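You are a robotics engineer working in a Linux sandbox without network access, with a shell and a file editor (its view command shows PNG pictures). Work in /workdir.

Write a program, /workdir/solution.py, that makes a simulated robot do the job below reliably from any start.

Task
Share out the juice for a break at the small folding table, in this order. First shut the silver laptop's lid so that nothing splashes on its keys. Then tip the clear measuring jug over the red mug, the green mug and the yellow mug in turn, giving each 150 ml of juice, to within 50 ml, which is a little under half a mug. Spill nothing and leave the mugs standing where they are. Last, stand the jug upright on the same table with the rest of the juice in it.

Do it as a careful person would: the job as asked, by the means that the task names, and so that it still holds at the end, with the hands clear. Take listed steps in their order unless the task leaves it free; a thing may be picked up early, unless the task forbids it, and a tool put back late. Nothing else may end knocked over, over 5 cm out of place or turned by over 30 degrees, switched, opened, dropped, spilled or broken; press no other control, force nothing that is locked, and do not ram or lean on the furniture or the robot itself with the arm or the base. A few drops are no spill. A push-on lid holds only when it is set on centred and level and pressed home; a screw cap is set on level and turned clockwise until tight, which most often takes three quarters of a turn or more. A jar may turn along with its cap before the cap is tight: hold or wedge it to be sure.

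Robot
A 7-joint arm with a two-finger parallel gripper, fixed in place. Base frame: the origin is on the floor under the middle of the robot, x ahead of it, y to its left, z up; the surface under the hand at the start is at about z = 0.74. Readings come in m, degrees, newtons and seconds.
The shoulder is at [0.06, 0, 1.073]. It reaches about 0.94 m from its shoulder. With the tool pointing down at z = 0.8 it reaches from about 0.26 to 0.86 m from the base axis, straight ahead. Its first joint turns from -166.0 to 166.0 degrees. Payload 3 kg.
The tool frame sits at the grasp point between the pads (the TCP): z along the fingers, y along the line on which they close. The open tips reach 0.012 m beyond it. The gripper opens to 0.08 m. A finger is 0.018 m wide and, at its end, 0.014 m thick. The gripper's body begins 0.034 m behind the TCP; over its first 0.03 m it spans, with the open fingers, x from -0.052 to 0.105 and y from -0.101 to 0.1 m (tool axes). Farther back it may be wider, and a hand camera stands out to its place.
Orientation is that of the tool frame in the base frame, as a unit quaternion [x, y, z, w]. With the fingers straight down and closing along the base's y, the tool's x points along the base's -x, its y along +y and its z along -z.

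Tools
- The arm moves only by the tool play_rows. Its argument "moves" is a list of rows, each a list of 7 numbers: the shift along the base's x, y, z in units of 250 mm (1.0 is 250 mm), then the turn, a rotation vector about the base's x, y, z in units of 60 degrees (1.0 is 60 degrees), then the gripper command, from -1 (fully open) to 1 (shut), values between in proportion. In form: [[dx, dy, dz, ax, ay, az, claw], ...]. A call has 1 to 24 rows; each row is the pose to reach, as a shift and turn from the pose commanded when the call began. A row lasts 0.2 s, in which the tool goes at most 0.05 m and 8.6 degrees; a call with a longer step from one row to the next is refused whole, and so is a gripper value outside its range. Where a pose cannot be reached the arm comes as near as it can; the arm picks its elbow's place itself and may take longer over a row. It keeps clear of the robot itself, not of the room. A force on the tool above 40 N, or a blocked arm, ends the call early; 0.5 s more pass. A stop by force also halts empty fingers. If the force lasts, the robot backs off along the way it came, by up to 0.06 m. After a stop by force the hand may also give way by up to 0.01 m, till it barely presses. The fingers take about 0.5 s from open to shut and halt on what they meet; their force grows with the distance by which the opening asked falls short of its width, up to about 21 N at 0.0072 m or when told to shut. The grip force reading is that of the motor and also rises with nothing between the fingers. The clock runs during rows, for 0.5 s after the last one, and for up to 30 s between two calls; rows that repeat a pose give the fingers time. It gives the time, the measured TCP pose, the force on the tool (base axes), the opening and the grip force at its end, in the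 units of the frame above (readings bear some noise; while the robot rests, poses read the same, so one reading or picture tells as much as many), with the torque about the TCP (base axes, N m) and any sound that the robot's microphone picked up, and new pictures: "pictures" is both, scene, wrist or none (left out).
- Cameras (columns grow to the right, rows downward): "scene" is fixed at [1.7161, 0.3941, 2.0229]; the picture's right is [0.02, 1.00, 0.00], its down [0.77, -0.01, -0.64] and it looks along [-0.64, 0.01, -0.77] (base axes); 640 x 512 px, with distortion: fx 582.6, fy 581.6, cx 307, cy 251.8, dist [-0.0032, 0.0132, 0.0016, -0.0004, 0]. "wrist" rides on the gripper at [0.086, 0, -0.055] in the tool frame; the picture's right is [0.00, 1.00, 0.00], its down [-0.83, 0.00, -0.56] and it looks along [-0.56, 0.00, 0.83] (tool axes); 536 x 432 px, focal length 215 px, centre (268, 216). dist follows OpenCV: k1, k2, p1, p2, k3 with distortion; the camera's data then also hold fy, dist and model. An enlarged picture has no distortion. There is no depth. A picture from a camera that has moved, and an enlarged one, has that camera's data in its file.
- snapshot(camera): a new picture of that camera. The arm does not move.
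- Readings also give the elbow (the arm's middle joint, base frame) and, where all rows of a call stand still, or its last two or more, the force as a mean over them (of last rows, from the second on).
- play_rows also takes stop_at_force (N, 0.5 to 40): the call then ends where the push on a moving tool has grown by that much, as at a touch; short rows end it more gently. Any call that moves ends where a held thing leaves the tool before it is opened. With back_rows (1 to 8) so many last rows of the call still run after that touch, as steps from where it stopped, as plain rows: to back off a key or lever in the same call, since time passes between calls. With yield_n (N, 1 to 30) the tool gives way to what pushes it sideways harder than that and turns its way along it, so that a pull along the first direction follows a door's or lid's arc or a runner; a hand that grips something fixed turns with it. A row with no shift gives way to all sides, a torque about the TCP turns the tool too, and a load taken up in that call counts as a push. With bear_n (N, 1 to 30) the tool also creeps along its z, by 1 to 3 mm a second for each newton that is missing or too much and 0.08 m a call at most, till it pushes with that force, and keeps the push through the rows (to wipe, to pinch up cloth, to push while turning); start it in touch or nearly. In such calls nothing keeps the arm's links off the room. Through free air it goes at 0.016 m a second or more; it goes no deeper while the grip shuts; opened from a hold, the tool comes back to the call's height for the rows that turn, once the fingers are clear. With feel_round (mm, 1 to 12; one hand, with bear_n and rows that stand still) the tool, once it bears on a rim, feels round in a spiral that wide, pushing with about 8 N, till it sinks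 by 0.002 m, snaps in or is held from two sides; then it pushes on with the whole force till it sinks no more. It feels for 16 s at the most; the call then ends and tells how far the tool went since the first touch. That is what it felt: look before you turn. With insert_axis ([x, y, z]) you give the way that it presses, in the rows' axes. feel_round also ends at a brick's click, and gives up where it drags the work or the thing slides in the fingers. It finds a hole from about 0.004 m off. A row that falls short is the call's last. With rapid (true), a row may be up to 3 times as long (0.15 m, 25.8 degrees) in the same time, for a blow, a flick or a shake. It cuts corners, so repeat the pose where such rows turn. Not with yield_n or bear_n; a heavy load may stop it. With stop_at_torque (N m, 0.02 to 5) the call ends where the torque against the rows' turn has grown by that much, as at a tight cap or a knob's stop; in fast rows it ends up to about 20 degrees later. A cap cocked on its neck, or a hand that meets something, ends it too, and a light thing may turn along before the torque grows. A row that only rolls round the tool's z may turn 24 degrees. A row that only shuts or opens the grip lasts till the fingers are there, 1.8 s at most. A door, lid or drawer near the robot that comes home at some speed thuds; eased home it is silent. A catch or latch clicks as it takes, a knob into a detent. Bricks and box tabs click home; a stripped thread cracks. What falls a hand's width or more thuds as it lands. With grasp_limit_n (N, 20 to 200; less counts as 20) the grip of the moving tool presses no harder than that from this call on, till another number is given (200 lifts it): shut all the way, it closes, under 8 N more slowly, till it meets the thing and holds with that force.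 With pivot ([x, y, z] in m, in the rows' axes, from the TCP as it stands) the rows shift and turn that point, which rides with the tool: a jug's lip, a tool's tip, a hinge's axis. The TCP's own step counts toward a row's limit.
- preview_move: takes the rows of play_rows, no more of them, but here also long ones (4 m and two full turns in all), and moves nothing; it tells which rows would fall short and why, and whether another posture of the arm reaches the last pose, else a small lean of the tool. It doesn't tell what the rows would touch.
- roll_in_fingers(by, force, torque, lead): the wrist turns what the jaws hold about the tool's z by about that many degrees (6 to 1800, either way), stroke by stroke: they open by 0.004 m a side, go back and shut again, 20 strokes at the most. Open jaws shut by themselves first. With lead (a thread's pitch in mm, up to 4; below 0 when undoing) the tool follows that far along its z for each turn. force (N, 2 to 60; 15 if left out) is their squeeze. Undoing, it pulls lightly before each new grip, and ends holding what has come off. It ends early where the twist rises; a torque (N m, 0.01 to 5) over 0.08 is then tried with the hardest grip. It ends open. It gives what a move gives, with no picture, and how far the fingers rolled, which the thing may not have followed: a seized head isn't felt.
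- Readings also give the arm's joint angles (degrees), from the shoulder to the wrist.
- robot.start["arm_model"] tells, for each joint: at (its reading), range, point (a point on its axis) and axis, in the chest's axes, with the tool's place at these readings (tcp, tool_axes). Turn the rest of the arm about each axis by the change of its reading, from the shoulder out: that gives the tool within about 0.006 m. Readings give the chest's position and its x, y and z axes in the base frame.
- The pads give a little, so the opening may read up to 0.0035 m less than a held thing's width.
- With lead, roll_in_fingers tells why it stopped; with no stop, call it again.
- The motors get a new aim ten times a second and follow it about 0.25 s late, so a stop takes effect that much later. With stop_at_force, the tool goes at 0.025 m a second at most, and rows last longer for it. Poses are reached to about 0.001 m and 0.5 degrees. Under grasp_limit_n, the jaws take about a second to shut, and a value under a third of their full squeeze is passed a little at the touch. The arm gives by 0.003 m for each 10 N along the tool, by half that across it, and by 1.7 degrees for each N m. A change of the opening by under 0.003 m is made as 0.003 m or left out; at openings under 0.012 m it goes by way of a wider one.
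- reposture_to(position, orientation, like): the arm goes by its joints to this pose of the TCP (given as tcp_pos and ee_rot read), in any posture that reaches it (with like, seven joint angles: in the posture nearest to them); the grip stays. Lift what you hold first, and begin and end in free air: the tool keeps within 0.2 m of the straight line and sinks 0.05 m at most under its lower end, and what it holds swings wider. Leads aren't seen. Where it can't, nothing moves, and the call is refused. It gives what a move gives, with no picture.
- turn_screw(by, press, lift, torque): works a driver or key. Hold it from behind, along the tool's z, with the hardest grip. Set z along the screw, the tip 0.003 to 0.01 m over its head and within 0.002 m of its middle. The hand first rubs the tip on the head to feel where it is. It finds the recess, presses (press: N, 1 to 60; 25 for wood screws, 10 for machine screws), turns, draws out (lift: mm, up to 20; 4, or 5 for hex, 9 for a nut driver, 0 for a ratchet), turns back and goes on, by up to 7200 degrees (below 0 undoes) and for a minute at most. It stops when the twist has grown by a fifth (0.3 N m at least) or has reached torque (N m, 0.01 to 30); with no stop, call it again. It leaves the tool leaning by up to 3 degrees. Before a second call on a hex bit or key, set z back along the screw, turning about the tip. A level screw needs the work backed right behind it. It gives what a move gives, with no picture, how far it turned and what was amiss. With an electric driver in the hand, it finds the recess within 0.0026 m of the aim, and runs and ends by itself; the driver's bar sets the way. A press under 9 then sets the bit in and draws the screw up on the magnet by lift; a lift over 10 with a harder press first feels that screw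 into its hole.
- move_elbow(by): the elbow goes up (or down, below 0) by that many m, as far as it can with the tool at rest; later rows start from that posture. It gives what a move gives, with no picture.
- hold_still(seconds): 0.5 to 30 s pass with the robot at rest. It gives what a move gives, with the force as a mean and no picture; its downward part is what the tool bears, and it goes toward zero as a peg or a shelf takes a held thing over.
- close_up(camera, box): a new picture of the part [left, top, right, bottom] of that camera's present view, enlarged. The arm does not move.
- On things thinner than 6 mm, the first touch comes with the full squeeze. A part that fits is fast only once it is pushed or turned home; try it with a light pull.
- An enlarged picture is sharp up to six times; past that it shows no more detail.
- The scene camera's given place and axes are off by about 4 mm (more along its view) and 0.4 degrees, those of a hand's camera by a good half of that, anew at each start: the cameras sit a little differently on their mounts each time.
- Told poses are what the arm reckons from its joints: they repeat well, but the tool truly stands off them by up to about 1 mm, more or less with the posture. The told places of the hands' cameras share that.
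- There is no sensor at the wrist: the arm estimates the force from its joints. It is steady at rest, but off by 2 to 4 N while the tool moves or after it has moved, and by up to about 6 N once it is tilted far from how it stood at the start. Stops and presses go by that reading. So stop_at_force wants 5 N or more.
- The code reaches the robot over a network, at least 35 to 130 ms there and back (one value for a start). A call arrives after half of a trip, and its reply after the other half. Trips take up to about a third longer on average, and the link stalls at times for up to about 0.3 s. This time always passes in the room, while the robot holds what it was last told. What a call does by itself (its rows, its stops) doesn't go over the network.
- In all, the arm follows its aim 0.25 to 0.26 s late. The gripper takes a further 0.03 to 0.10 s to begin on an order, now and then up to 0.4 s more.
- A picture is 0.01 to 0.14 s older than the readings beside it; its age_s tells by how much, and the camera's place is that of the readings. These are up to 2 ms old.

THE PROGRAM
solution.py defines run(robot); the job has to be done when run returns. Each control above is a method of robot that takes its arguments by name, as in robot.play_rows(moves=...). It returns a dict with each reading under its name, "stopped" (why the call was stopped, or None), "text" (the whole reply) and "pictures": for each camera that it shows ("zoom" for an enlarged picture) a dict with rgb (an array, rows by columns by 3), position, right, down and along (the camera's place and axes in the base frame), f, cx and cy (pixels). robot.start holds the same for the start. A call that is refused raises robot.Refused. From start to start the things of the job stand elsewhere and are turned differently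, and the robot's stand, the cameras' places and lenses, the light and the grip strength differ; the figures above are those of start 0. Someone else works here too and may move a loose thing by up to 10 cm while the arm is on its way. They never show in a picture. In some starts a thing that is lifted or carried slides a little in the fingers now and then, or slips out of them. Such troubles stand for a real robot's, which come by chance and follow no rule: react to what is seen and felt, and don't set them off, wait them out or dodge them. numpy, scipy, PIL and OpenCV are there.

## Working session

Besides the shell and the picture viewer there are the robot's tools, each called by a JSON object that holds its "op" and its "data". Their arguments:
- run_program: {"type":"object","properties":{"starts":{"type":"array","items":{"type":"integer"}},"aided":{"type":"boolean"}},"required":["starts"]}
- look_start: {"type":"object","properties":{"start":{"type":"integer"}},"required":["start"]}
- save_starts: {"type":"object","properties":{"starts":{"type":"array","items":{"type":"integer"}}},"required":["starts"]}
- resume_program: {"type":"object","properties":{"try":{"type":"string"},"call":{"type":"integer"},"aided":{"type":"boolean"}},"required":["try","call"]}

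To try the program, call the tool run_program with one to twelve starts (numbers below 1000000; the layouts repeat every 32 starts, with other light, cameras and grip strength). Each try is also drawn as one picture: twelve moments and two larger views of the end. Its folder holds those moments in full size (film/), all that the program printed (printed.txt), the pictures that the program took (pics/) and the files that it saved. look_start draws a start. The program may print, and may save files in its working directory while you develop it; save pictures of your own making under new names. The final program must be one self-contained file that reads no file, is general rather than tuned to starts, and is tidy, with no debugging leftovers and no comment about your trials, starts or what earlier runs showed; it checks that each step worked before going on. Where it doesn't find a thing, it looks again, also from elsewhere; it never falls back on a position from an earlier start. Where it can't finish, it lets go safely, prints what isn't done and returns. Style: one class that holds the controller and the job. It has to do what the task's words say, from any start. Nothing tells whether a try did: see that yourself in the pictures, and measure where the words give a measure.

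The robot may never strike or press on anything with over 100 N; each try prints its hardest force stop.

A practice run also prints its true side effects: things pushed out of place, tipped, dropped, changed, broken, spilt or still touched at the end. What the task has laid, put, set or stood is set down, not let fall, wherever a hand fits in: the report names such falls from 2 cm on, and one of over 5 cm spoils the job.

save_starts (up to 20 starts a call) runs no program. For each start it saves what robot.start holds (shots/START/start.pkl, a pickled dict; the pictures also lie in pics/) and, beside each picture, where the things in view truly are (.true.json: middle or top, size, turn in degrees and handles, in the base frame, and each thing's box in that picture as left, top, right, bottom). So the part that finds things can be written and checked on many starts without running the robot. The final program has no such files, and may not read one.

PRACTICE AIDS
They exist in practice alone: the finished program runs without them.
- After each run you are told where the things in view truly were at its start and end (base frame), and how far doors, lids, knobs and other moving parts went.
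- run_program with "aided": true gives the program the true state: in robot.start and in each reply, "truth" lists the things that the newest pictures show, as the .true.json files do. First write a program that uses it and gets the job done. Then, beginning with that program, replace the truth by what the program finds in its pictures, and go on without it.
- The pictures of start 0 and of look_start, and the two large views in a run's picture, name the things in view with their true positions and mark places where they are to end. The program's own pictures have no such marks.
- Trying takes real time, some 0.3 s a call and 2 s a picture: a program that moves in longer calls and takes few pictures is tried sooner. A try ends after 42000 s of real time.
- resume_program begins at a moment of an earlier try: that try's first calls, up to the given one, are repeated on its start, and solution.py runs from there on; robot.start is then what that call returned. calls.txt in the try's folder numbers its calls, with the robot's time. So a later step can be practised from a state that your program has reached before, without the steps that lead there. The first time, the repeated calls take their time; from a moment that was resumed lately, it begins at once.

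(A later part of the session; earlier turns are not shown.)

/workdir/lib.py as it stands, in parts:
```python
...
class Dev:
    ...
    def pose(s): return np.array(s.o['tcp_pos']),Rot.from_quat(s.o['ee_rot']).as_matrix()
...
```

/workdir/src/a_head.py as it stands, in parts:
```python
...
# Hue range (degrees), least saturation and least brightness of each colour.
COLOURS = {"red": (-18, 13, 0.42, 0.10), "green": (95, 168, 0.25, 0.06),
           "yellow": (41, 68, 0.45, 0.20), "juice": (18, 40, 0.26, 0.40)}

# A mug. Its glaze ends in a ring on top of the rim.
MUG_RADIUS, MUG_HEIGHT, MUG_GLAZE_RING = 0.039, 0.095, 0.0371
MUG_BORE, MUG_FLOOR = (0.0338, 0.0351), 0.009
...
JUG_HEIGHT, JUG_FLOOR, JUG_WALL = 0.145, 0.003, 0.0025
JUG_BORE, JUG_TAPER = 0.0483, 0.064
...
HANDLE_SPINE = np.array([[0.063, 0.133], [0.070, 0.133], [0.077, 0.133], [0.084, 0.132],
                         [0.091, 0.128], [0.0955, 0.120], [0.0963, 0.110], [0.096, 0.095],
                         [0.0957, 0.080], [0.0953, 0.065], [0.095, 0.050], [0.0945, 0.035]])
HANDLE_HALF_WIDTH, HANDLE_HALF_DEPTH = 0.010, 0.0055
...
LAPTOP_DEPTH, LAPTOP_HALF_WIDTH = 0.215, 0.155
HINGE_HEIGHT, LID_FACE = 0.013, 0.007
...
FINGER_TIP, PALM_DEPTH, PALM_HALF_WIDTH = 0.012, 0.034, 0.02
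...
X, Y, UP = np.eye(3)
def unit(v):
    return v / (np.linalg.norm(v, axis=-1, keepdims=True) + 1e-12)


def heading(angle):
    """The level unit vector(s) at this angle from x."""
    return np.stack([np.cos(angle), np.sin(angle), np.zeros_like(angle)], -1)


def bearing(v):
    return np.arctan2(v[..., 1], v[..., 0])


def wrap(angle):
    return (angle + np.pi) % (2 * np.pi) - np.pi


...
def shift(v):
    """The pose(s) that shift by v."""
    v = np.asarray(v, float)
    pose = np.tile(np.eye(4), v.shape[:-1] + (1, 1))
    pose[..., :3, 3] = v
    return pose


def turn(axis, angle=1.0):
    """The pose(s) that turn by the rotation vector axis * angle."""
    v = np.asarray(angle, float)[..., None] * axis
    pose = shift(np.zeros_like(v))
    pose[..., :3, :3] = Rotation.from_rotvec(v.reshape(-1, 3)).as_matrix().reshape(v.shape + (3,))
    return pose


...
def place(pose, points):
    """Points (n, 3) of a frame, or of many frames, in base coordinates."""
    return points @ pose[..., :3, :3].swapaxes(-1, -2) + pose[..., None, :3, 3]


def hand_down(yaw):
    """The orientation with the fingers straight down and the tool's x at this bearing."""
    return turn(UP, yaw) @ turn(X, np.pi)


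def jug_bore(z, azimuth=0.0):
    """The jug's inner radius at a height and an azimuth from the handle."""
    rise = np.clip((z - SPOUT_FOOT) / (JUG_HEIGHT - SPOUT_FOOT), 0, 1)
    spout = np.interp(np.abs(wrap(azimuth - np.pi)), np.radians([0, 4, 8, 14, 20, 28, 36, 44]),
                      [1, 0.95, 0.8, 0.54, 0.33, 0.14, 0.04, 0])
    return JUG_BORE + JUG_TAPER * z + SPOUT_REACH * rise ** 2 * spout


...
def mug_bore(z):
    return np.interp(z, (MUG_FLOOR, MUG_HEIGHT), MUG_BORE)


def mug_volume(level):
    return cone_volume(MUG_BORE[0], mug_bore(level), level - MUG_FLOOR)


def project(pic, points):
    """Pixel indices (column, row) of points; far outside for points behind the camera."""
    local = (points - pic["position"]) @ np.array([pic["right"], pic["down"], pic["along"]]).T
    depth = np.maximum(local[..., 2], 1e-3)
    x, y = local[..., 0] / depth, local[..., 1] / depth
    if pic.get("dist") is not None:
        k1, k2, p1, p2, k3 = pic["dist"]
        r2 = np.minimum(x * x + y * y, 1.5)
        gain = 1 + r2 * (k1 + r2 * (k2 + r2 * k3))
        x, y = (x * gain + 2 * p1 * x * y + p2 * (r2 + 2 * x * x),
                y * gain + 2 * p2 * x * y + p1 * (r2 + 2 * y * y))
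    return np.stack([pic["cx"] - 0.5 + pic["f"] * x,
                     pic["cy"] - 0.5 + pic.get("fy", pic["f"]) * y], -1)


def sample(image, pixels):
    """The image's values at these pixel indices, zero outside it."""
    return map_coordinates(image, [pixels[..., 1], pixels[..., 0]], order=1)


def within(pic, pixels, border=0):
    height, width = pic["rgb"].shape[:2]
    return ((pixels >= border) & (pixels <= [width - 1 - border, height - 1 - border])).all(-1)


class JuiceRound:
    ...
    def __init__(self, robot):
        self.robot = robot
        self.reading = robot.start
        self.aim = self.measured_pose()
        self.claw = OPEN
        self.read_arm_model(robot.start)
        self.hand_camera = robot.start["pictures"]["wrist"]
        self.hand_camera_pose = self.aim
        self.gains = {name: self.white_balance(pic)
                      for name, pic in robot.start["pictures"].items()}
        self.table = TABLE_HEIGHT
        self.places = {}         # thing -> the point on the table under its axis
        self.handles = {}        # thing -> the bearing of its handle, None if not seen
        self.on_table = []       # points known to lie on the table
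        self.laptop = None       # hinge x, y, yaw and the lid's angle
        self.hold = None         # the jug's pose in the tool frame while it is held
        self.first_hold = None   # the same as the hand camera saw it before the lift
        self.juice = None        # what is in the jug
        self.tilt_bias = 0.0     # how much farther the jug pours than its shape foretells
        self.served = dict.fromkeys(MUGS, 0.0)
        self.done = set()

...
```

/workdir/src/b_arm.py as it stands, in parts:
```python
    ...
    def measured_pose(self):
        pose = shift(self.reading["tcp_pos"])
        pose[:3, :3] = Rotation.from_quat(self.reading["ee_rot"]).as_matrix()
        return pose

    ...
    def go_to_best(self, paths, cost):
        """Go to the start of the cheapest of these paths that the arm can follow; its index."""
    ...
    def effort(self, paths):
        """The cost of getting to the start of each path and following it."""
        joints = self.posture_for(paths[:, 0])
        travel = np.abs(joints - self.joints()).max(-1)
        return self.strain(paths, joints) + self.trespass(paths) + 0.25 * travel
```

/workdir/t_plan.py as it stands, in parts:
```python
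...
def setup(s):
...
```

```bash
cd /workdir; python3 - <<'E'
s=open('src/a_head.py').read()
a=s.index('COLOURS = '); b=s.index('# A mug.')
s=s[:a]+'''COLOURS = {"red": (-15, 12, 0.38, 0.10), "green": (90, 155, 0.18, 0.06),
           "yellow": (40, 66, 0.42, 0.20), "juice": (19, 39, 0.19, 0.35)}

'''+s[b:]
s=s.replace('''        self.hand_camera = robot.start["pictures"]["wrist"]
        self.hand_camera_pose = self.aim
''','''        self.hand_camera = self.carried(robot.start["pictures"]["wrist"], np.linalg.inv(self.aim))
''')
s=s.replace('''        self.on_table = []  ''','''        self.on_table = []  ''')
open('src/a_head.py','w').write(s)
E
cat > src/c_see.py <<'E'
    # ------------------------------------------------------------------ taking pictures

    @staticmethod
    def white_balance(pic):
        """Colour gains that make the pale things in a picture grey."""
        rgb = pic["rgb"].reshape(-1, 3).astype(float)
        high, low = rgb.max(1), rgb.min(1)
        pale = rgb[(high > 140) & (high < 250) & (low > 0.65 * high)]
        if len(pale) < 500:
            return np.ones(3)
        tint = np.median(pale, 0)
        return tint.mean() / tint

    @staticmethod
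    def carried(pic, pose):
        """A camera's data after the camera has been moved by a pose."""
        axes = {key: pose[:3, :3] @ pic[key] for key in ("right", "down", "along")}
        return {**pic, **axes, "position": pose[:3, :3] @ pic["position"] + pose[:3, 3]}

    def developed(self, pic, camera):
        """The picture with balanced colours, and their hue, saturation and brightness."""
        colour = (pic["rgb"] * self.gains[camera] / 255).astype(np.float32)
        hsv = cv2.cvtColor(cv2.GaussianBlur(colour, (0, 0), 0.7), cv2.COLOR_RGB2HSV)
        hsv[..., 0] = (hsv[..., 0] + 90) % 360 - 90
        return {**pic, "colour": colour, "hsv": hsv}

    def snapshot(self, camera):
        return self.developed(self.robot.snapshot(camera=camera)["pictures"][camera], camera)

    def close_up(self, centre, radius):
        """An enlarged picture from the hand of a ball round a point."""
        view = self.carried(self.hand_camera, self.measured_pose())
        pixels = project(view, centre + radius * np.r_[np.eye(3), -np.eye(3)])
        size = np.array(view["rgb"].shape[1::-1])
        low = np.clip(pixels.min(0), 0, size - 40)
        high = np.clip(pixels.max(0), low + 40, size)
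        answer = self.robot.close_up(camera="wrist", box=[int(v) for v in (*low, *high)])
        return self.developed(answer["pictures"]["zoom"], "wrist")

    def in_view(self, poses, points):
        """For each tool pose, whether the hand camera has all the points clear of the fingers."""
        pixels = project(self.hand_camera, place(np.linalg.inv(poses), points))
        fingers = project(self.hand_camera, np.array([0.012, 0, FINGER_TIP]))[1]
        return (within(self.hand_camera, pixels, 3) & (pixels[..., 1] < fingers)).all(-1)

    def look_at(self, foot, radius, height, back, side=0.0):
        """Bring the hand camera over a round patch of the table, nearer the robot and aside.

        Returns whether the arm found a way to do so.
        """
        outward = unit((foot - self.shoulder) * [1, 1, 0])
        yaw, lean, nearer = (grid.ravel() for grid in np.meshgrid(
            np.radians(np.arange(-90, 91, 30)), np.radians([0, 12, 24]), [0, 0.05, 0.1, -0.05]))
        eyes = foot + height * UP + side * np.cross(UP, outward) - (back + nearer[:, None]) * outward
        poses = turn(np.cross(outward, UP), lean) @ hand_down(bearing(-outward) + yaw)
        poses = shift(eyes) @ poses @ shift(-self.hand_camera["position"])
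        ring = foot + radius * heading(np.linspace(0, 2 * np.pi, 12, endpoint=False))
        seen = self.in_view(poses, np.r_[ring, ring + MUG_HEIGHT * UP])
        cost = self.effort(poses[:, None]) + 30 * np.abs(nearer) + 0.3 * np.abs(yaw) + 20 * ~seen
        return self.go_to_best(poses[:, None], cost) is not None

    # ------------------------------------------------------------------ reading pictures

    @staticmethod
    def colour_mask(pic, name):
        low, high, saturation, brightness = COLOURS[name]
        hue, sat, value = np.moveaxis(pic["hsv"], -1, 0)
        return ((hue > low) & (hue < high) & (sat > saturation) & (value > brightness)).astype("f4")

    @staticmethod
    def colourfulness(pic, name):
        """A smooth measure of how strongly each pixel has a colour."""
        red, green, blue = np.moveaxis(cv2.GaussianBlur(pic["colour"], (0, 0), 0.8), -1, 0)
        excess = {"red": red - green, "green": green - (red + blue) / 2,
                  "yellow": green - blue, "juice": red - (green + blue) / 2}[name]
        return excess / ((red + green + blue) / 3 + 0.08)

    @staticmethod
    def edge_maps(pic, spread, knee):
        """Edge strength (0 to 1) in twelve directions, widened by so many pixels."""
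        image = cv2.GaussianBlur(np.log(pic["colour"] + 0.08), (0, 0), 0.8)
        dx, dy = (cv2.Sobel(image, -1, *order, scale=1 / 8) for order in ((1, 0), (0, 1)))
        busy = cv2.blur(np.minimum(np.sqrt((dx * dx + dy * dy).mean(-1)), 4 * knee), (21, 21))
        column, row = np.meshgrid(*[np.arange(-6.0, 7)] * 2)
        disc = cv2.getStructuringElement(cv2.MORPH_ELLIPSE, (2 * spread + 1,) * 2)
        maps = []
        for angle in np.arange(12) * np.pi / 12:
            c, s = float(np.cos(angle)), float(np.sin(angle))
            line = np.exp(-(column * c + row * s) ** 2 / 18 - (row * c - column * s) ** 2 / 0.6)
            across = cv2.filter2D(dy * c - dx * s, -1, line / line.sum())
            along = cv2.filter2D(np.abs(dx * c + dy * s), -1, line / line.sum())
            strength = np.maximum(np.sqrt((across ** 2).mean(-1)) - along.mean(-1), 0)
            maps.append(cv2.dilate(strength / (strength + knee + busy), disc))
        return np.pad(np.array(maps), ((0, 0), (1, 1), (1, 1)))

    @staticmethod
    def edge_support(maps, pixels, directions):
        """The strength of edges that run through these pixels in these directions."""
        layer = np.rint(bearing(directions) * 12 / np.pi).astype(int) % 12
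        column = np.clip(pixels[..., 0] + 1.5, 0, maps.shape[2] - 1).astype(int)
        row = np.clip(pixels[..., 1] + 1.5, 0, maps.shape[1] - 1).astype(int)
        return maps[layer, row, column]

    @staticmethod
    def fit_outline(outline, guess, slack, views, reaches):
        """Fit a model's outline to the edges where the views' images fall off outwards.

        outline(x, pic, around) gives points on the outline of the model x, the directions
        that lead out of it and which of them are in sight; around is the model for which
        the outline is chosen. Returns the model and the share of its outline that was found.
        """
        guess = np.array(guess, float)
        best, share = guess, 0.0
        for reach in reaches:
            marks = []
            for pic, image in views:
                points, outward, seen = outline(best, pic, best)
                pixels = project(pic, points)
                normals = project(pic, points + 0.001 * outward) - pixels
                scale = np.linalg.norm(normals, axis=-1, keepdims=True) + 1e-9
                steps = np.linspace(-reach, reach, 41)
                lines = pixels[:, None] + 1000 * steps[:, None] * normals[:, None]
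                fall = -gaussian_filter1d(sample(image, lines), 1.0, axis=1, order=1, mode="nearest")
                peak = np.clip(fall.argmax(1), 1, 39)
                edges = lines[np.arange(len(lines)), peak]
                strength = fall.max(1) / (1000 * steps[1] - 1000 * steps[0])
                seen = seen & within(pic, lines).all(1)
                marks.append((pic, edges, normals / scale ** 2, seen, strength > 0.015))

            def misfit(x, around=best, marks=marks):
                parts = [((project(pic, outline(x, pic, around)[0]) - edges) * normals).sum(-1)[seen & sharp]
                         for pic, edges, normals, seen, sharp in marks]
                return np.concatenate(parts + [(x - guess) / slack])

            fit = least_squares(misfit, best, x_scale=slack, loss="soft_l1" if reach > 0.006 else "cauchy",
                                f_scale=max(0.3, 100 * reach), max_nfev=20)
            best = fit.x
            in_sight = sum(mark[3].sum() for mark in marks)
            share = (np.abs(fit.fun[:-len(best)]) < 0.8).sum() / max(in_sight, 20)
        return best, share

    def spot(self, thing, pics, centre, span):
        """The likeliest places of a mug or the jug within a span of a point, the best first."""
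        radius, heights, hollow = MUG_RADIUS, (0.02, 0.045, 0.07), MUG_HEIGHT
        if thing == "jug":
            radius, heights, hollow = JUG_BORE, (0.012, 0.03, 0.048), JUG_HEIGHT + 0.06
        steps = np.arange(-span, span, 0.008)
        feet = np.stack(np.meshgrid(centre[0] + steps, centre[1] + steps, self.table), -1)[:, :, 0]
        scores = []
        for pic in pics:
            mask = self.colour_mask(pic, "juice" if thing == "jug" else thing)
            facing = bearing(pic["position"] - feet)

            def cover(spots):
                return np.mean([sample(mask, project(pic, feet + r * heading(facing + a) + z * UP))
                                for r, a, z in spots], 0)

            wall = cover(itertools.product([radius], (-1.1, -0.5, 0, 0.5, 1.1), heights))
            sides = [cover(itertools.product([radius + 0.02], [a], heights)) for a in (-1.6, 1.6)]
            front = cover(itertools.product([radius + 0.02], (-0.7, 0, 0.7), [0]))
            above = cover(itertools.product([0.02], (2.2, 3.1, 4.1), [hollow]))
            scores.append(np.maximum(wall - 0.4 * (sum(sides) + front + above), 0))
        total, clearest = np.sum(scores, 0), np.max(scores, 0)
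        total = cv2.GaussianBlur(total, (0, 0), 1.0)
        peaks = (total == cv2.dilate(total, np.ones((11, 11)))) & (clearest > 0.35)
        peaks &= np.linalg.norm((feet - self.shoulder)[..., :2], axis=-1) < 1.0
        return feet[peaks][np.argsort(-total[peaks])]

    # ------------------------------------------------------------------ the mugs

    def fit_mug(self, mug, pic, near):
        """The foot of a mug near a point, from the glaze ring on its rim; None if not there."""
        image = self.colourfulness(pic, mug)
        mask = cv2.GaussianBlur(self.colour_mask(pic, mug), (0, 0), 1.5)
        ring = heading(np.linspace(0, 2 * np.pi, 72, endpoint=False))
        steps = np.arange(-0.03, 0.031, 0.0015)
        rims = np.stack(np.meshgrid(steps, steps, np.arange(-0.02, 0.021, 0.005)), -1).reshape(-1, 3)
        rims += near + MUG_HEIGHT * UP
        outer, inner = (sample(mask, project(pic, rims[:, None] + radius * ring[::2]))
                        for radius in (MUG_GLAZE_RING + 0.001, MUG_GLAZE_RING - 0.0018))
        score = (outer - inner).mean(-1)
        if score.max() < 0.2:
            return None

        def outline(x, _pic, _around):
            return x + MUG_GLAZE_RING * ring, -ring, np.ones(len(ring), bool)

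        rim, share = self.fit_outline(outline, rims[score.argmax()], np.full(3, 0.01),
                                      [(pic, -image)], (0.003, 0.0015))
        return rim - MUG_HEIGHT * UP if share > 0.5 else None

    def mug_handle(self, mug, pic, foot):
        """The bearing of a mug's handle, or None if it is out of sight."""
        angles = np.radians(np.arange(0, 360, 3))
        arc = ((0.05, 0.079), (0.058, 0.077), (0.066, 0.071), (0.071, 0.061))
        points = np.array([foot + r * heading(angles) + z * UP for r, z in arc])
        rays = points - pic["position"]
        behind = [np.linalg.norm((points + rays * (foot[2] + z - points[..., 2:]) / rays[..., 2:]
                                  - foot)[..., :2], axis=-1) for z in np.linspace(0, MUG_HEIGHT, 12)]
        free = np.min(behind, 0) > MUG_RADIUS + 0.003
        hits = (sample(self.colour_mask(pic, mug), project(pic, points)) * free).sum(0)
        score = gaussian_filter1d(hits / np.maximum(free.sum(0), 2), 1.5, mode="wrap")
        return angles[score.argmax()] if score.max() > 0.5 else None

    def mug_content(self, pic, foot):
        """The juice in a mug, from where its surface meets the white wall; None if unclear."""
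        levels = np.arange(MUG_FLOOR, MUG_HEIGHT - 0.004, 0.00025)[:, None, None]
        ring = heading(np.linspace(0, 2 * np.pi, 90, endpoint=False))
        edge = foot + mug_bore(levels) * ring + levels * UP
        rays = pic["position"] - edge
        at_rim = edge + rays * (MUG_HEIGHT - levels) / rays[..., 2:]
        seen = np.linalg.norm((at_rim - foot)[..., :2], axis=-1) < MUG_BORE[1] - 0.002
        count = np.maximum(seen.sum(-1), 12)
        image, mask = self.colourfulness(pic, "juice"), self.colour_mask(pic, "juice")
        inside, outside = (sample(image, project(pic, edge + step * ring)) for step in (-0.0005, 0.0005))
        contrast = (np.minimum(inside - outside, 0.5) * seen).sum(-1) / count
        filled = (sample(mask * (image > 0.45), project(pic, edge - 0.003 * ring)) * seen).sum(-1) / count
        best = np.argmax(contrast * (filled > 0.5))
        if filled[best] > 0.5 and contrast[best] > 0.05:
            return float(mug_volume(levels[best, 0, 0]))
        return 0.0 if filled[0] < 0.3 and seen[0].sum() > 12 else None

    # ------------------------------------------------------------------ the jug

    @staticmethod
    def juice_body(jug, level):
        """Points round the bottom and the surface of the juice, level being its height on the axis."""
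        ring = heading(np.linspace(0, 2 * np.pi, 60, endpoint=False))
        slope = -(ring @ jug[2, :3]) / jug[2, 2]
        top = level + jug_bore(level) * slope
        rings = [(JUG_BORE - 0.004) * ring + JUG_FLOOR * UP,
                 (JUG_BORE - 0.0006) * ring + (JUG_FLOOR + 0.0018) * UP,
                 jug_bore(JUG_FLOOR + 0.005) * ring + (JUG_FLOOR + 0.005) * UP,
                 jug_bore(top)[:, None] * ring + top[:, None] * UP]
        return place(jug, np.concatenate(rings))

    def fit_juice(self, model, guess, slack, pics, reaches):
        """Fit the juice's silhouette; model(x) gives the jug's pose and the juice's level."""
        chosen = {}

        def outline(x, pic, around):
            key = id(pic), around.tobytes()
            if key not in chosen:
                body = self.juice_body(*model(around))
                pixels = project(pic, body)
                hull = ConvexHull(pixels).vertices
                sides = pixels[np.roll(hull, -1)] - pixels[hull]
                marks = np.r_[0, np.cumsum(np.linalg.norm(sides, axis=-1))]
                at = np.linspace(0, marks[-1], 100, endpoint=False)
                index = np.searchsorted(marks, at, "right") - 1
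                part = ((at - marks[index]) / np.diff(marks)[index])[:, None]
                outward = unit(sides[index, 1:] * pic["right"] - sides[index, :1] * pic["down"])
                chosen[key] = hull[index], np.roll(hull, -1)[index], part, outward
            first, second, part, outward = chosen[key]
            body = self.juice_body(*model(x))
            return body[first] * (1 - part) + body[second] * part, outward, np.ones(len(part), bool)

        views = [(pic, np.minimum(self.colourfulness(pic, "juice"), 0.6)
                  * (0.5 + 0.5 * cv2.GaussianBlur(self.colour_mask(pic, "juice"), (0, 0), 1.0)))
                 for pic in pics]
        return self.fit_outline(outline, guess, slack, views, reaches)

    def fit_standing_jug(self, pics, near, level):
        """The foot of the jug near a point and the level of its juice; None if it is not there."""
        steps = np.arange(-0.032, 0.033, 0.004)
        grid = np.stack(np.meshgrid(near[0] + steps, near[1] + steps, np.arange(0.012, 0.125, 0.008)
                                    if level is None else [level]), -1).reshape(-1, 3)
        feet = np.c_[grid[:, :2], np.full(len(grid), self.table)]
        score = 0
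        for pic in pics:
            mask = self.colour_mask(pic, "juice")
            facing = bearing(pic["position"] - near)
            for half, z in ((0, 0.006), (np.pi, grid[:, 2, None, None])):
                ring = heading(facing + half + np.linspace(-1.5, 1.5, 13))
                for step in (-0.004, 0.004):
                    points = feet[:, None] + (jug_bore(z) + step) * ring + z * UP
                    score = score - np.sign(step) * sample(mask, project(pic, points)).mean(-1)
        if np.max(score) < 0.7 * len(pics):
            return None
        x, share = self.fit_juice(lambda x: (shift([x[0], x[1], self.table]), x[2]),
                                  grid[np.argmax(score)], np.full(3, 0.01), pics, (0.006, 0.003))
        return (np.array([x[0], x[1], self.table]), x[2]) if share > 0.35 else None

    def jug_outline(self, jugs, pic):
        """Pixels and directions of the rim's and the handle's edges for poses of the jug."""
        azimuth = np.pi + np.radians(np.r_[-170:-45:12.5, -42:43:3, 57.5:171:12.5])
        rim, ahead = (place(jugs, (jug_bore(JUG_HEIGHT, a) + JUG_WALL)[:, None] * heading(a)
                            + (JUG_HEIGHT - 0.001) * UP) for a in (azimuth, azimuth + 0.01))
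        spine = np.insert(HANDLE_SPINE, 1, 0, axis=1)
        run = unit(np.gradient(spine, axis=0))
        wide = jugs[:, None, :3, 1]
        spine, run = place(jugs, spine), run @ jugs[:, :3, :3].swapaxes(1, 2)
        deep = np.cross(run, wide)
        normal = unit(np.cross(run, spine - pic["position"]))
        a = HANDLE_HALF_WIDTH * (normal * wide).sum(-1, keepdims=True)
        b = HANDLE_HALF_DEPTH * (normal * deep).sum(-1, keepdims=True)
        offset = (HANDLE_HALF_WIDTH * a * wide + HANDLE_HALF_DEPTH * b * deep) / np.hypot(a, b)
        points = np.concatenate([rim, spine + offset, spine - offset], 1)
        ahead = np.concatenate([ahead, spine + offset + 0.001 * run, spine - offset + 0.001 * run], 1)
        pixels = project(pic, points)
        return pixels, project(pic, ahead) - pixels

    def fit_jug_handle(self, pics, foot):
        """The jug's foot and the bearing of its handle, and that bearing's lead over others."""
        def support(poses, maps):
            jugs = shift(foot + poses[:, :3]) @ turn(UP, poses[:, 3])
            return np.mean([self.edge_support(edges, *self.jug_outline(jugs, pic)).mean(-1)
                            for pic, edges in zip(pics, maps)], 0)

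        def grid(*axes):
            return np.stack(np.meshgrid(*axes), -1).reshape(-1, 4)

        steps, angles = (-0.0012, 0, 0.0012), np.radians(np.arange(0, 360, 1.5))
        poses = grid(steps, steps, (-0.003, 0, 0.003), angles)
        score = support(poses, [self.edge_maps(pic, 2, 0.004) for pic in pics])
        best = poses[score.argmax()]
        lead = score.max() - score[np.abs(wrap(poses[:, 3] - best[3])) > 0.35].max()
        fine = np.linspace(-0.0012, 0.0012, 5)
        poses = best + grid(fine, fine, 2 * fine, np.radians(np.arange(-3, 3.1, 0.5)))
        score = support(poses, [self.edge_maps(pic, 1, 0.004) for pic in pics])
        best = poses[np.argsort(-score)[:20]].mean(0)
        return foot + best[:3] * [1, 1, 0], best[3], lead

    # ------------------------------------------------------------------ the laptop

    @staticmethod
    def laptop_corners(laptops):
        """The corners (n, 8, 3) of the lid's face and of the base for (x, y, yaw, lid angle)."""
        x, y, yaw, angle = laptops.T
        front, across = heading(yaw)[:, None], heading(yaw + np.pi / 2)[:, None]
        cos, sin = np.cos(angle)[:, None, None], np.sin(angle)[:, None, None]
        depth = LAPTOP_DEPTH * np.array([0, 1, 1, 0])[:, None]
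        hinge = (np.stack([x, y, np.full_like(x, HINGE_HEIGHT)], -1)[:, None]
                 + LAPTOP_HALF_WIDTH * np.array([-1, -1, 1, 1])[:, None] * across)
        lid = hinge + depth * (cos * front + sin * UP) + LID_FACE * (cos * UP - sin * front)
        return np.concatenate([lid, hinge + depth * front], 1)

    def laptop_support(self, laptops, pics, maps, count):
        """How well the pictures' edges bear out the lid's sides and the base's front."""
        corners = self.laptop_corners(laptops) + self.table * UP
        along = (np.arange(count)[:, None] + 0.5) / count
        total = 0
        for pic, edges in zip(pics, maps):
            pixels = project(pic, corners).astype("f4")
            start = pixels[:, [0, 1, 2, 3, 5], None]
            sides = pixels[:, [1, 2, 3, 0, 6], None] - start
            support = self.edge_support(edges, start + along.astype("f4") * sides, sides).mean(-1)
            support = np.sqrt(support * np.minimum(np.linalg.norm(sides[:, :, 0], axis=-1) / 30, 1))
            total = total + support @ [0.22, 0.22, 0.22, 0.22, 0.12]
        return total / len(pics)

    def lid_plainness(self, laptops, pics):
        """The share of each lid's face that looks like bare metal: smooth, grey and not dark."""
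        lid = self.laptop_corners(laptops)[:, :4] + self.table * UP
        a, b = (grid.reshape(-1, 1) for grid in np.meshgrid(*[(0.17, 0.39, 0.61, 0.83)] * 2))
        points = lid[:, :1] + a * (lid[:, 1:2] - lid[:, :1]) + b * (lid[:, 3:] - lid[:, :1])
        return np.mean([sample(self.plain_grey(pic), project(pic, points)).mean(-1) for pic in pics], 0)

    @staticmethod
    def plain_grey(pic):
        value = cv2.GaussianBlur(np.log(pic["hsv"][..., 2] + 0.08), (0, 0), 0.7)
        ripple = cv2.morphologyEx(value, cv2.MORPH_GRADIENT, np.ones((5, 5)))
        return ((ripple < 0.13) & (pic["hsv"][..., 1] < 0.27) & (pic["hsv"][..., 2] > 0.16)).astype("f4")

    def refine_laptops(self, laptops, pics, stages):
        """Climb from guesses of the laptop's pose. Returns the best pose and its score."""
        rng = np.random.default_rng(0)
        for spread, step, keep in stages:
            maps = [self.edge_maps(pic, spread, 0.015) for pic in pics]
            score = self.laptop_support(laptops, pics, maps, 14)
            for _ in range(12):
                trials = laptops[:, None] + rng.normal(size=(len(laptops), 24, 4)) * step * [1, 1, 5, 5]
                trials[..., 3] = np.clip(trials[..., 3], 0, np.pi / 2)
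                tried = self.laptop_support(trials.reshape(-1, 4), pics, maps, 14).reshape(len(laptops), -1)
                better = tried.max(1) > score
                laptops[better] = trials[better, tried.argmax(1)[better]]
                score = np.maximum(score, tried.max(1))
            score = score * (0.5 + 0.5 * self.lid_plainness(laptops, pics))
            order = np.argsort(-score)[:keep]
            laptops, score = laptops[order], score[order]
        return laptops[0], score[0]

    def search_laptop(self, pics, centre):
        """The laptop's pose anywhere near a point, and its score."""
        steps = np.arange(-0.7, 0.7, 0.018)
        middles = np.stack(np.meshgrid(centre[0] + steps, centre[1] + steps, self.table + 0.07), -1)
        middles = middles.reshape(-1, 3)
        middles = middles[np.linalg.norm((middles - self.shoulder)[:, :2], axis=-1) < 1.15]
        plain = np.mean([sample(cv2.blur(self.plain_grey(pic), (15, 15)), project(pic, middles))
                         for pic in pics], 0)
        middles = middles[np.argsort(-plain)[:2000]]
        maps = [self.edge_maps(pic, 4, 0.015) for pic in pics]
        found, scores = [], []
        for yaw, angle in itertools.product(np.radians(np.arange(0, 360, 7.5)),
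                                            np.radians(np.arange(4, 77, 12))):
            hinges = middles - 0.5 * LAPTOP_DEPTH * np.cos(angle) * heading(yaw)
            laptops = np.c_[hinges[:, :2], np.tile([yaw, angle], (len(hinges), 1))]
            score = self.laptop_support(laptops, pics, maps, 6)
            best = np.argsort(-score)[:12]
            found.append(laptops[best])
            scores.append(score[best])
        found = np.concatenate(found)
        score = np.concatenate(scores) * (0.5 + 0.5 * self.lid_plainness(found, pics))
        return self.refine_laptops(found[np.argsort(-score)[:200]], pics,
                                   ((2, 0.006, 30), (1, 0.002, 1)))

E
cat > build.py <<'E'
import sys
def source(parts=('a_head','b_arm','c_see','d_plan','e_job')): return ''.join(open(f'/workdir/src/{n}.py').read() for n in parts)
if __name__=='__main__':
    s=source()
    for extra in sys.argv[1:]: s+='\n\n'+open(extra).read()
    open('/workdir/solution.py','w').write(s)
E
sed -i "s/^src=.*/import build; src=build.source()/" t_plan.py; touch src/e_job.py
cat > t3.py <<'E'
from t_plan import *
for s in range(32):
    J=setup(s); T=dict(J.places); pics=[J.developed(p,c) for c,p in J.robot.start['pictures'].items()]; o=''; t0=time.time()
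    for n in T:
        f=J.spot(n,pics,J.shoulder,1.0); e=np.linalg.norm(f-T[n],axis=-1) if len(f) else np.array([9])
        o+=f' {n}: {len(f)} rank {e.argmin()} {e.min()*1e3:.0f}'
    print(s,o,f'{time.time()-t0:.1f}')
E
python3 t3.py
```

```text
0  jug: 16 rank 0 1 red: 2 rank 0 9 green: 1 rank 0 3 yellow: 1 rank 0 4 1.0
1  jug: 13 rank 0 8 red: 2 rank 0 6 green: 1 rank 0 5 yellow: 1 rank 0 4 1.0
2  jug: 7 rank 0 9 red: 3 rank 0 9 green: 1 rank 0 6 yellow: 1 rank 0 5 1.0
3  jug: 22 rank 0 3 red: 3 rank 0 10 green: 1 rank 0 3 yellow: 2 rank 0 5 1.0
4  jug: 4 rank 0 18 red: 4 rank 0 3 green: 1 rank 0 5 yellow: 1 rank 0 8 0.9
5  jug: 10 rank 0 9 red: 2 rank 0 11 green: 1 rank 0 1 yellow: 1 rank 0 0 1.0
6  jug: 7 rank 0 21 red: 4 rank 0 6 green: 1 rank 0 2 yellow: 1 rank 0 16 1.0
7  jug: 1 rank 0 5 red: 4 rank 0 4 green: 1 rank 0 7 yellow: 1 rank 0 12 0.9
8  jug: 10 rank 0 9 red: 2 rank 0 7 green: 1 rank 0 7 yellow: 1 rank 0 6 0.9
9  jug: 6 rank 0 24 red: 2 rank 0 9 green: 1 rank 0 7 yellow: 1 rank 0 11 1.0
10  jug: 20 rank 0 8 red: 4 rank 2 10 green: 1 rank 0 9 yellow: 1 rank 0 5 1.0
11  jug: 15 rank 0 3 red: 3 rank 0 9 green: 1 rank 0 8 yellow: 1 rank 0 4 1.0
12  jug: 15 rank 0 17 red: 3 rank 0 3 green: 1 rank 0 11 yellow: 1 rank 0 4 1.0
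13  jug: 7 rank 0 8 red: 3 rank 0 9 green: 1 rank 0 13 yellow: 1 rank 0 13 1.0
14  jug: 17 rank 0 11 red: 2 rank 0 10 green: 1 rank 0 7 yellow: 1 rank 0 8 1.0
15  jug: 2 rank 0 8 red: 2 rank 0 9 green: 1 rank 0 9 yellow: 1 rank 0 9 1.0
16  jug: 5 rank 0 1 red: 3 rank 0 1 green: 1 rank 0 13 yellow: 1 rank 0 17 1.0
17  jug: 4 rank 0 15 red: 2 rank 0 2 green: 1 rank 0 10 yellow: 1 rank 0 4 1.0
18  jug: 7 rank 0 3 red: 4 rank 0 3 green: 1 rank 0 11 yellow: 1 rank 0 6 1.1
19  jug: 20 rank 0 6 red: 3 rank 0 4 green: 1 rank 0 10 yellow: 1 rank 0 4 0.9
20  jug: 8 rank 0 38 red: 3 rank 0 13 green: 1 rank 0 11 yellow: 1 rank 0 21 1.0
21  jug: 7 rank 0 14 red: 2 rank 0 8 green: 1 rank 0 4 yellow: 1 rank 0 4 1.1
22  jug: 21 rank 0 3 red: 2 rank 0 5 green: 1 rank 0 7 yellow: 1 rank 0 9 1.0
23  jug: 6 rank 0 8 red: 2 rank 0 5 green: 1 rank 0 3 yellow: 1 rank 0 6 1.1
24  jug: 14 rank 0 6 red: 1 rank 0 8 green: 1 rank 0 3 yellow: 1 rank 0 0 1.1
25  jug: 2 rank 0 29 red: 2 rank 0 11 green: 1 rank 0 1 yellow: 1 rank 0 5 1.1
26  jug: 22 rank 0 10 red: 2 rank 0 16 green: 1 rank 0 19 yellow: 1 rank 0 4 1.1
27  jug: 14 rank 0 34 red: 2 rank 0 12 green: 1 rank 0 6 yellow: 1 rank 0 16 1.2
28  jug: 3 rank 0 51 red: 2 rank 0 14 green: 1 rank 0 2 yellow: 1 rank 0 6 1.1
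29  jug: 4 rank 1 6 red: 2 rank 0 6 green: 1 rank 0 9 yellow: 1 rank 0 29 1.1
30  jug: 20 rank 0 9 red: 3 rank 0 2 green: 1 rank 0 3 yellow: 2 rank 0 8 0.9
31  jug: 10 rank 2 26 red: 2 rank 1 8 green: 1 rank 0 10 yellow: 1 rank 0 18 1.0
```

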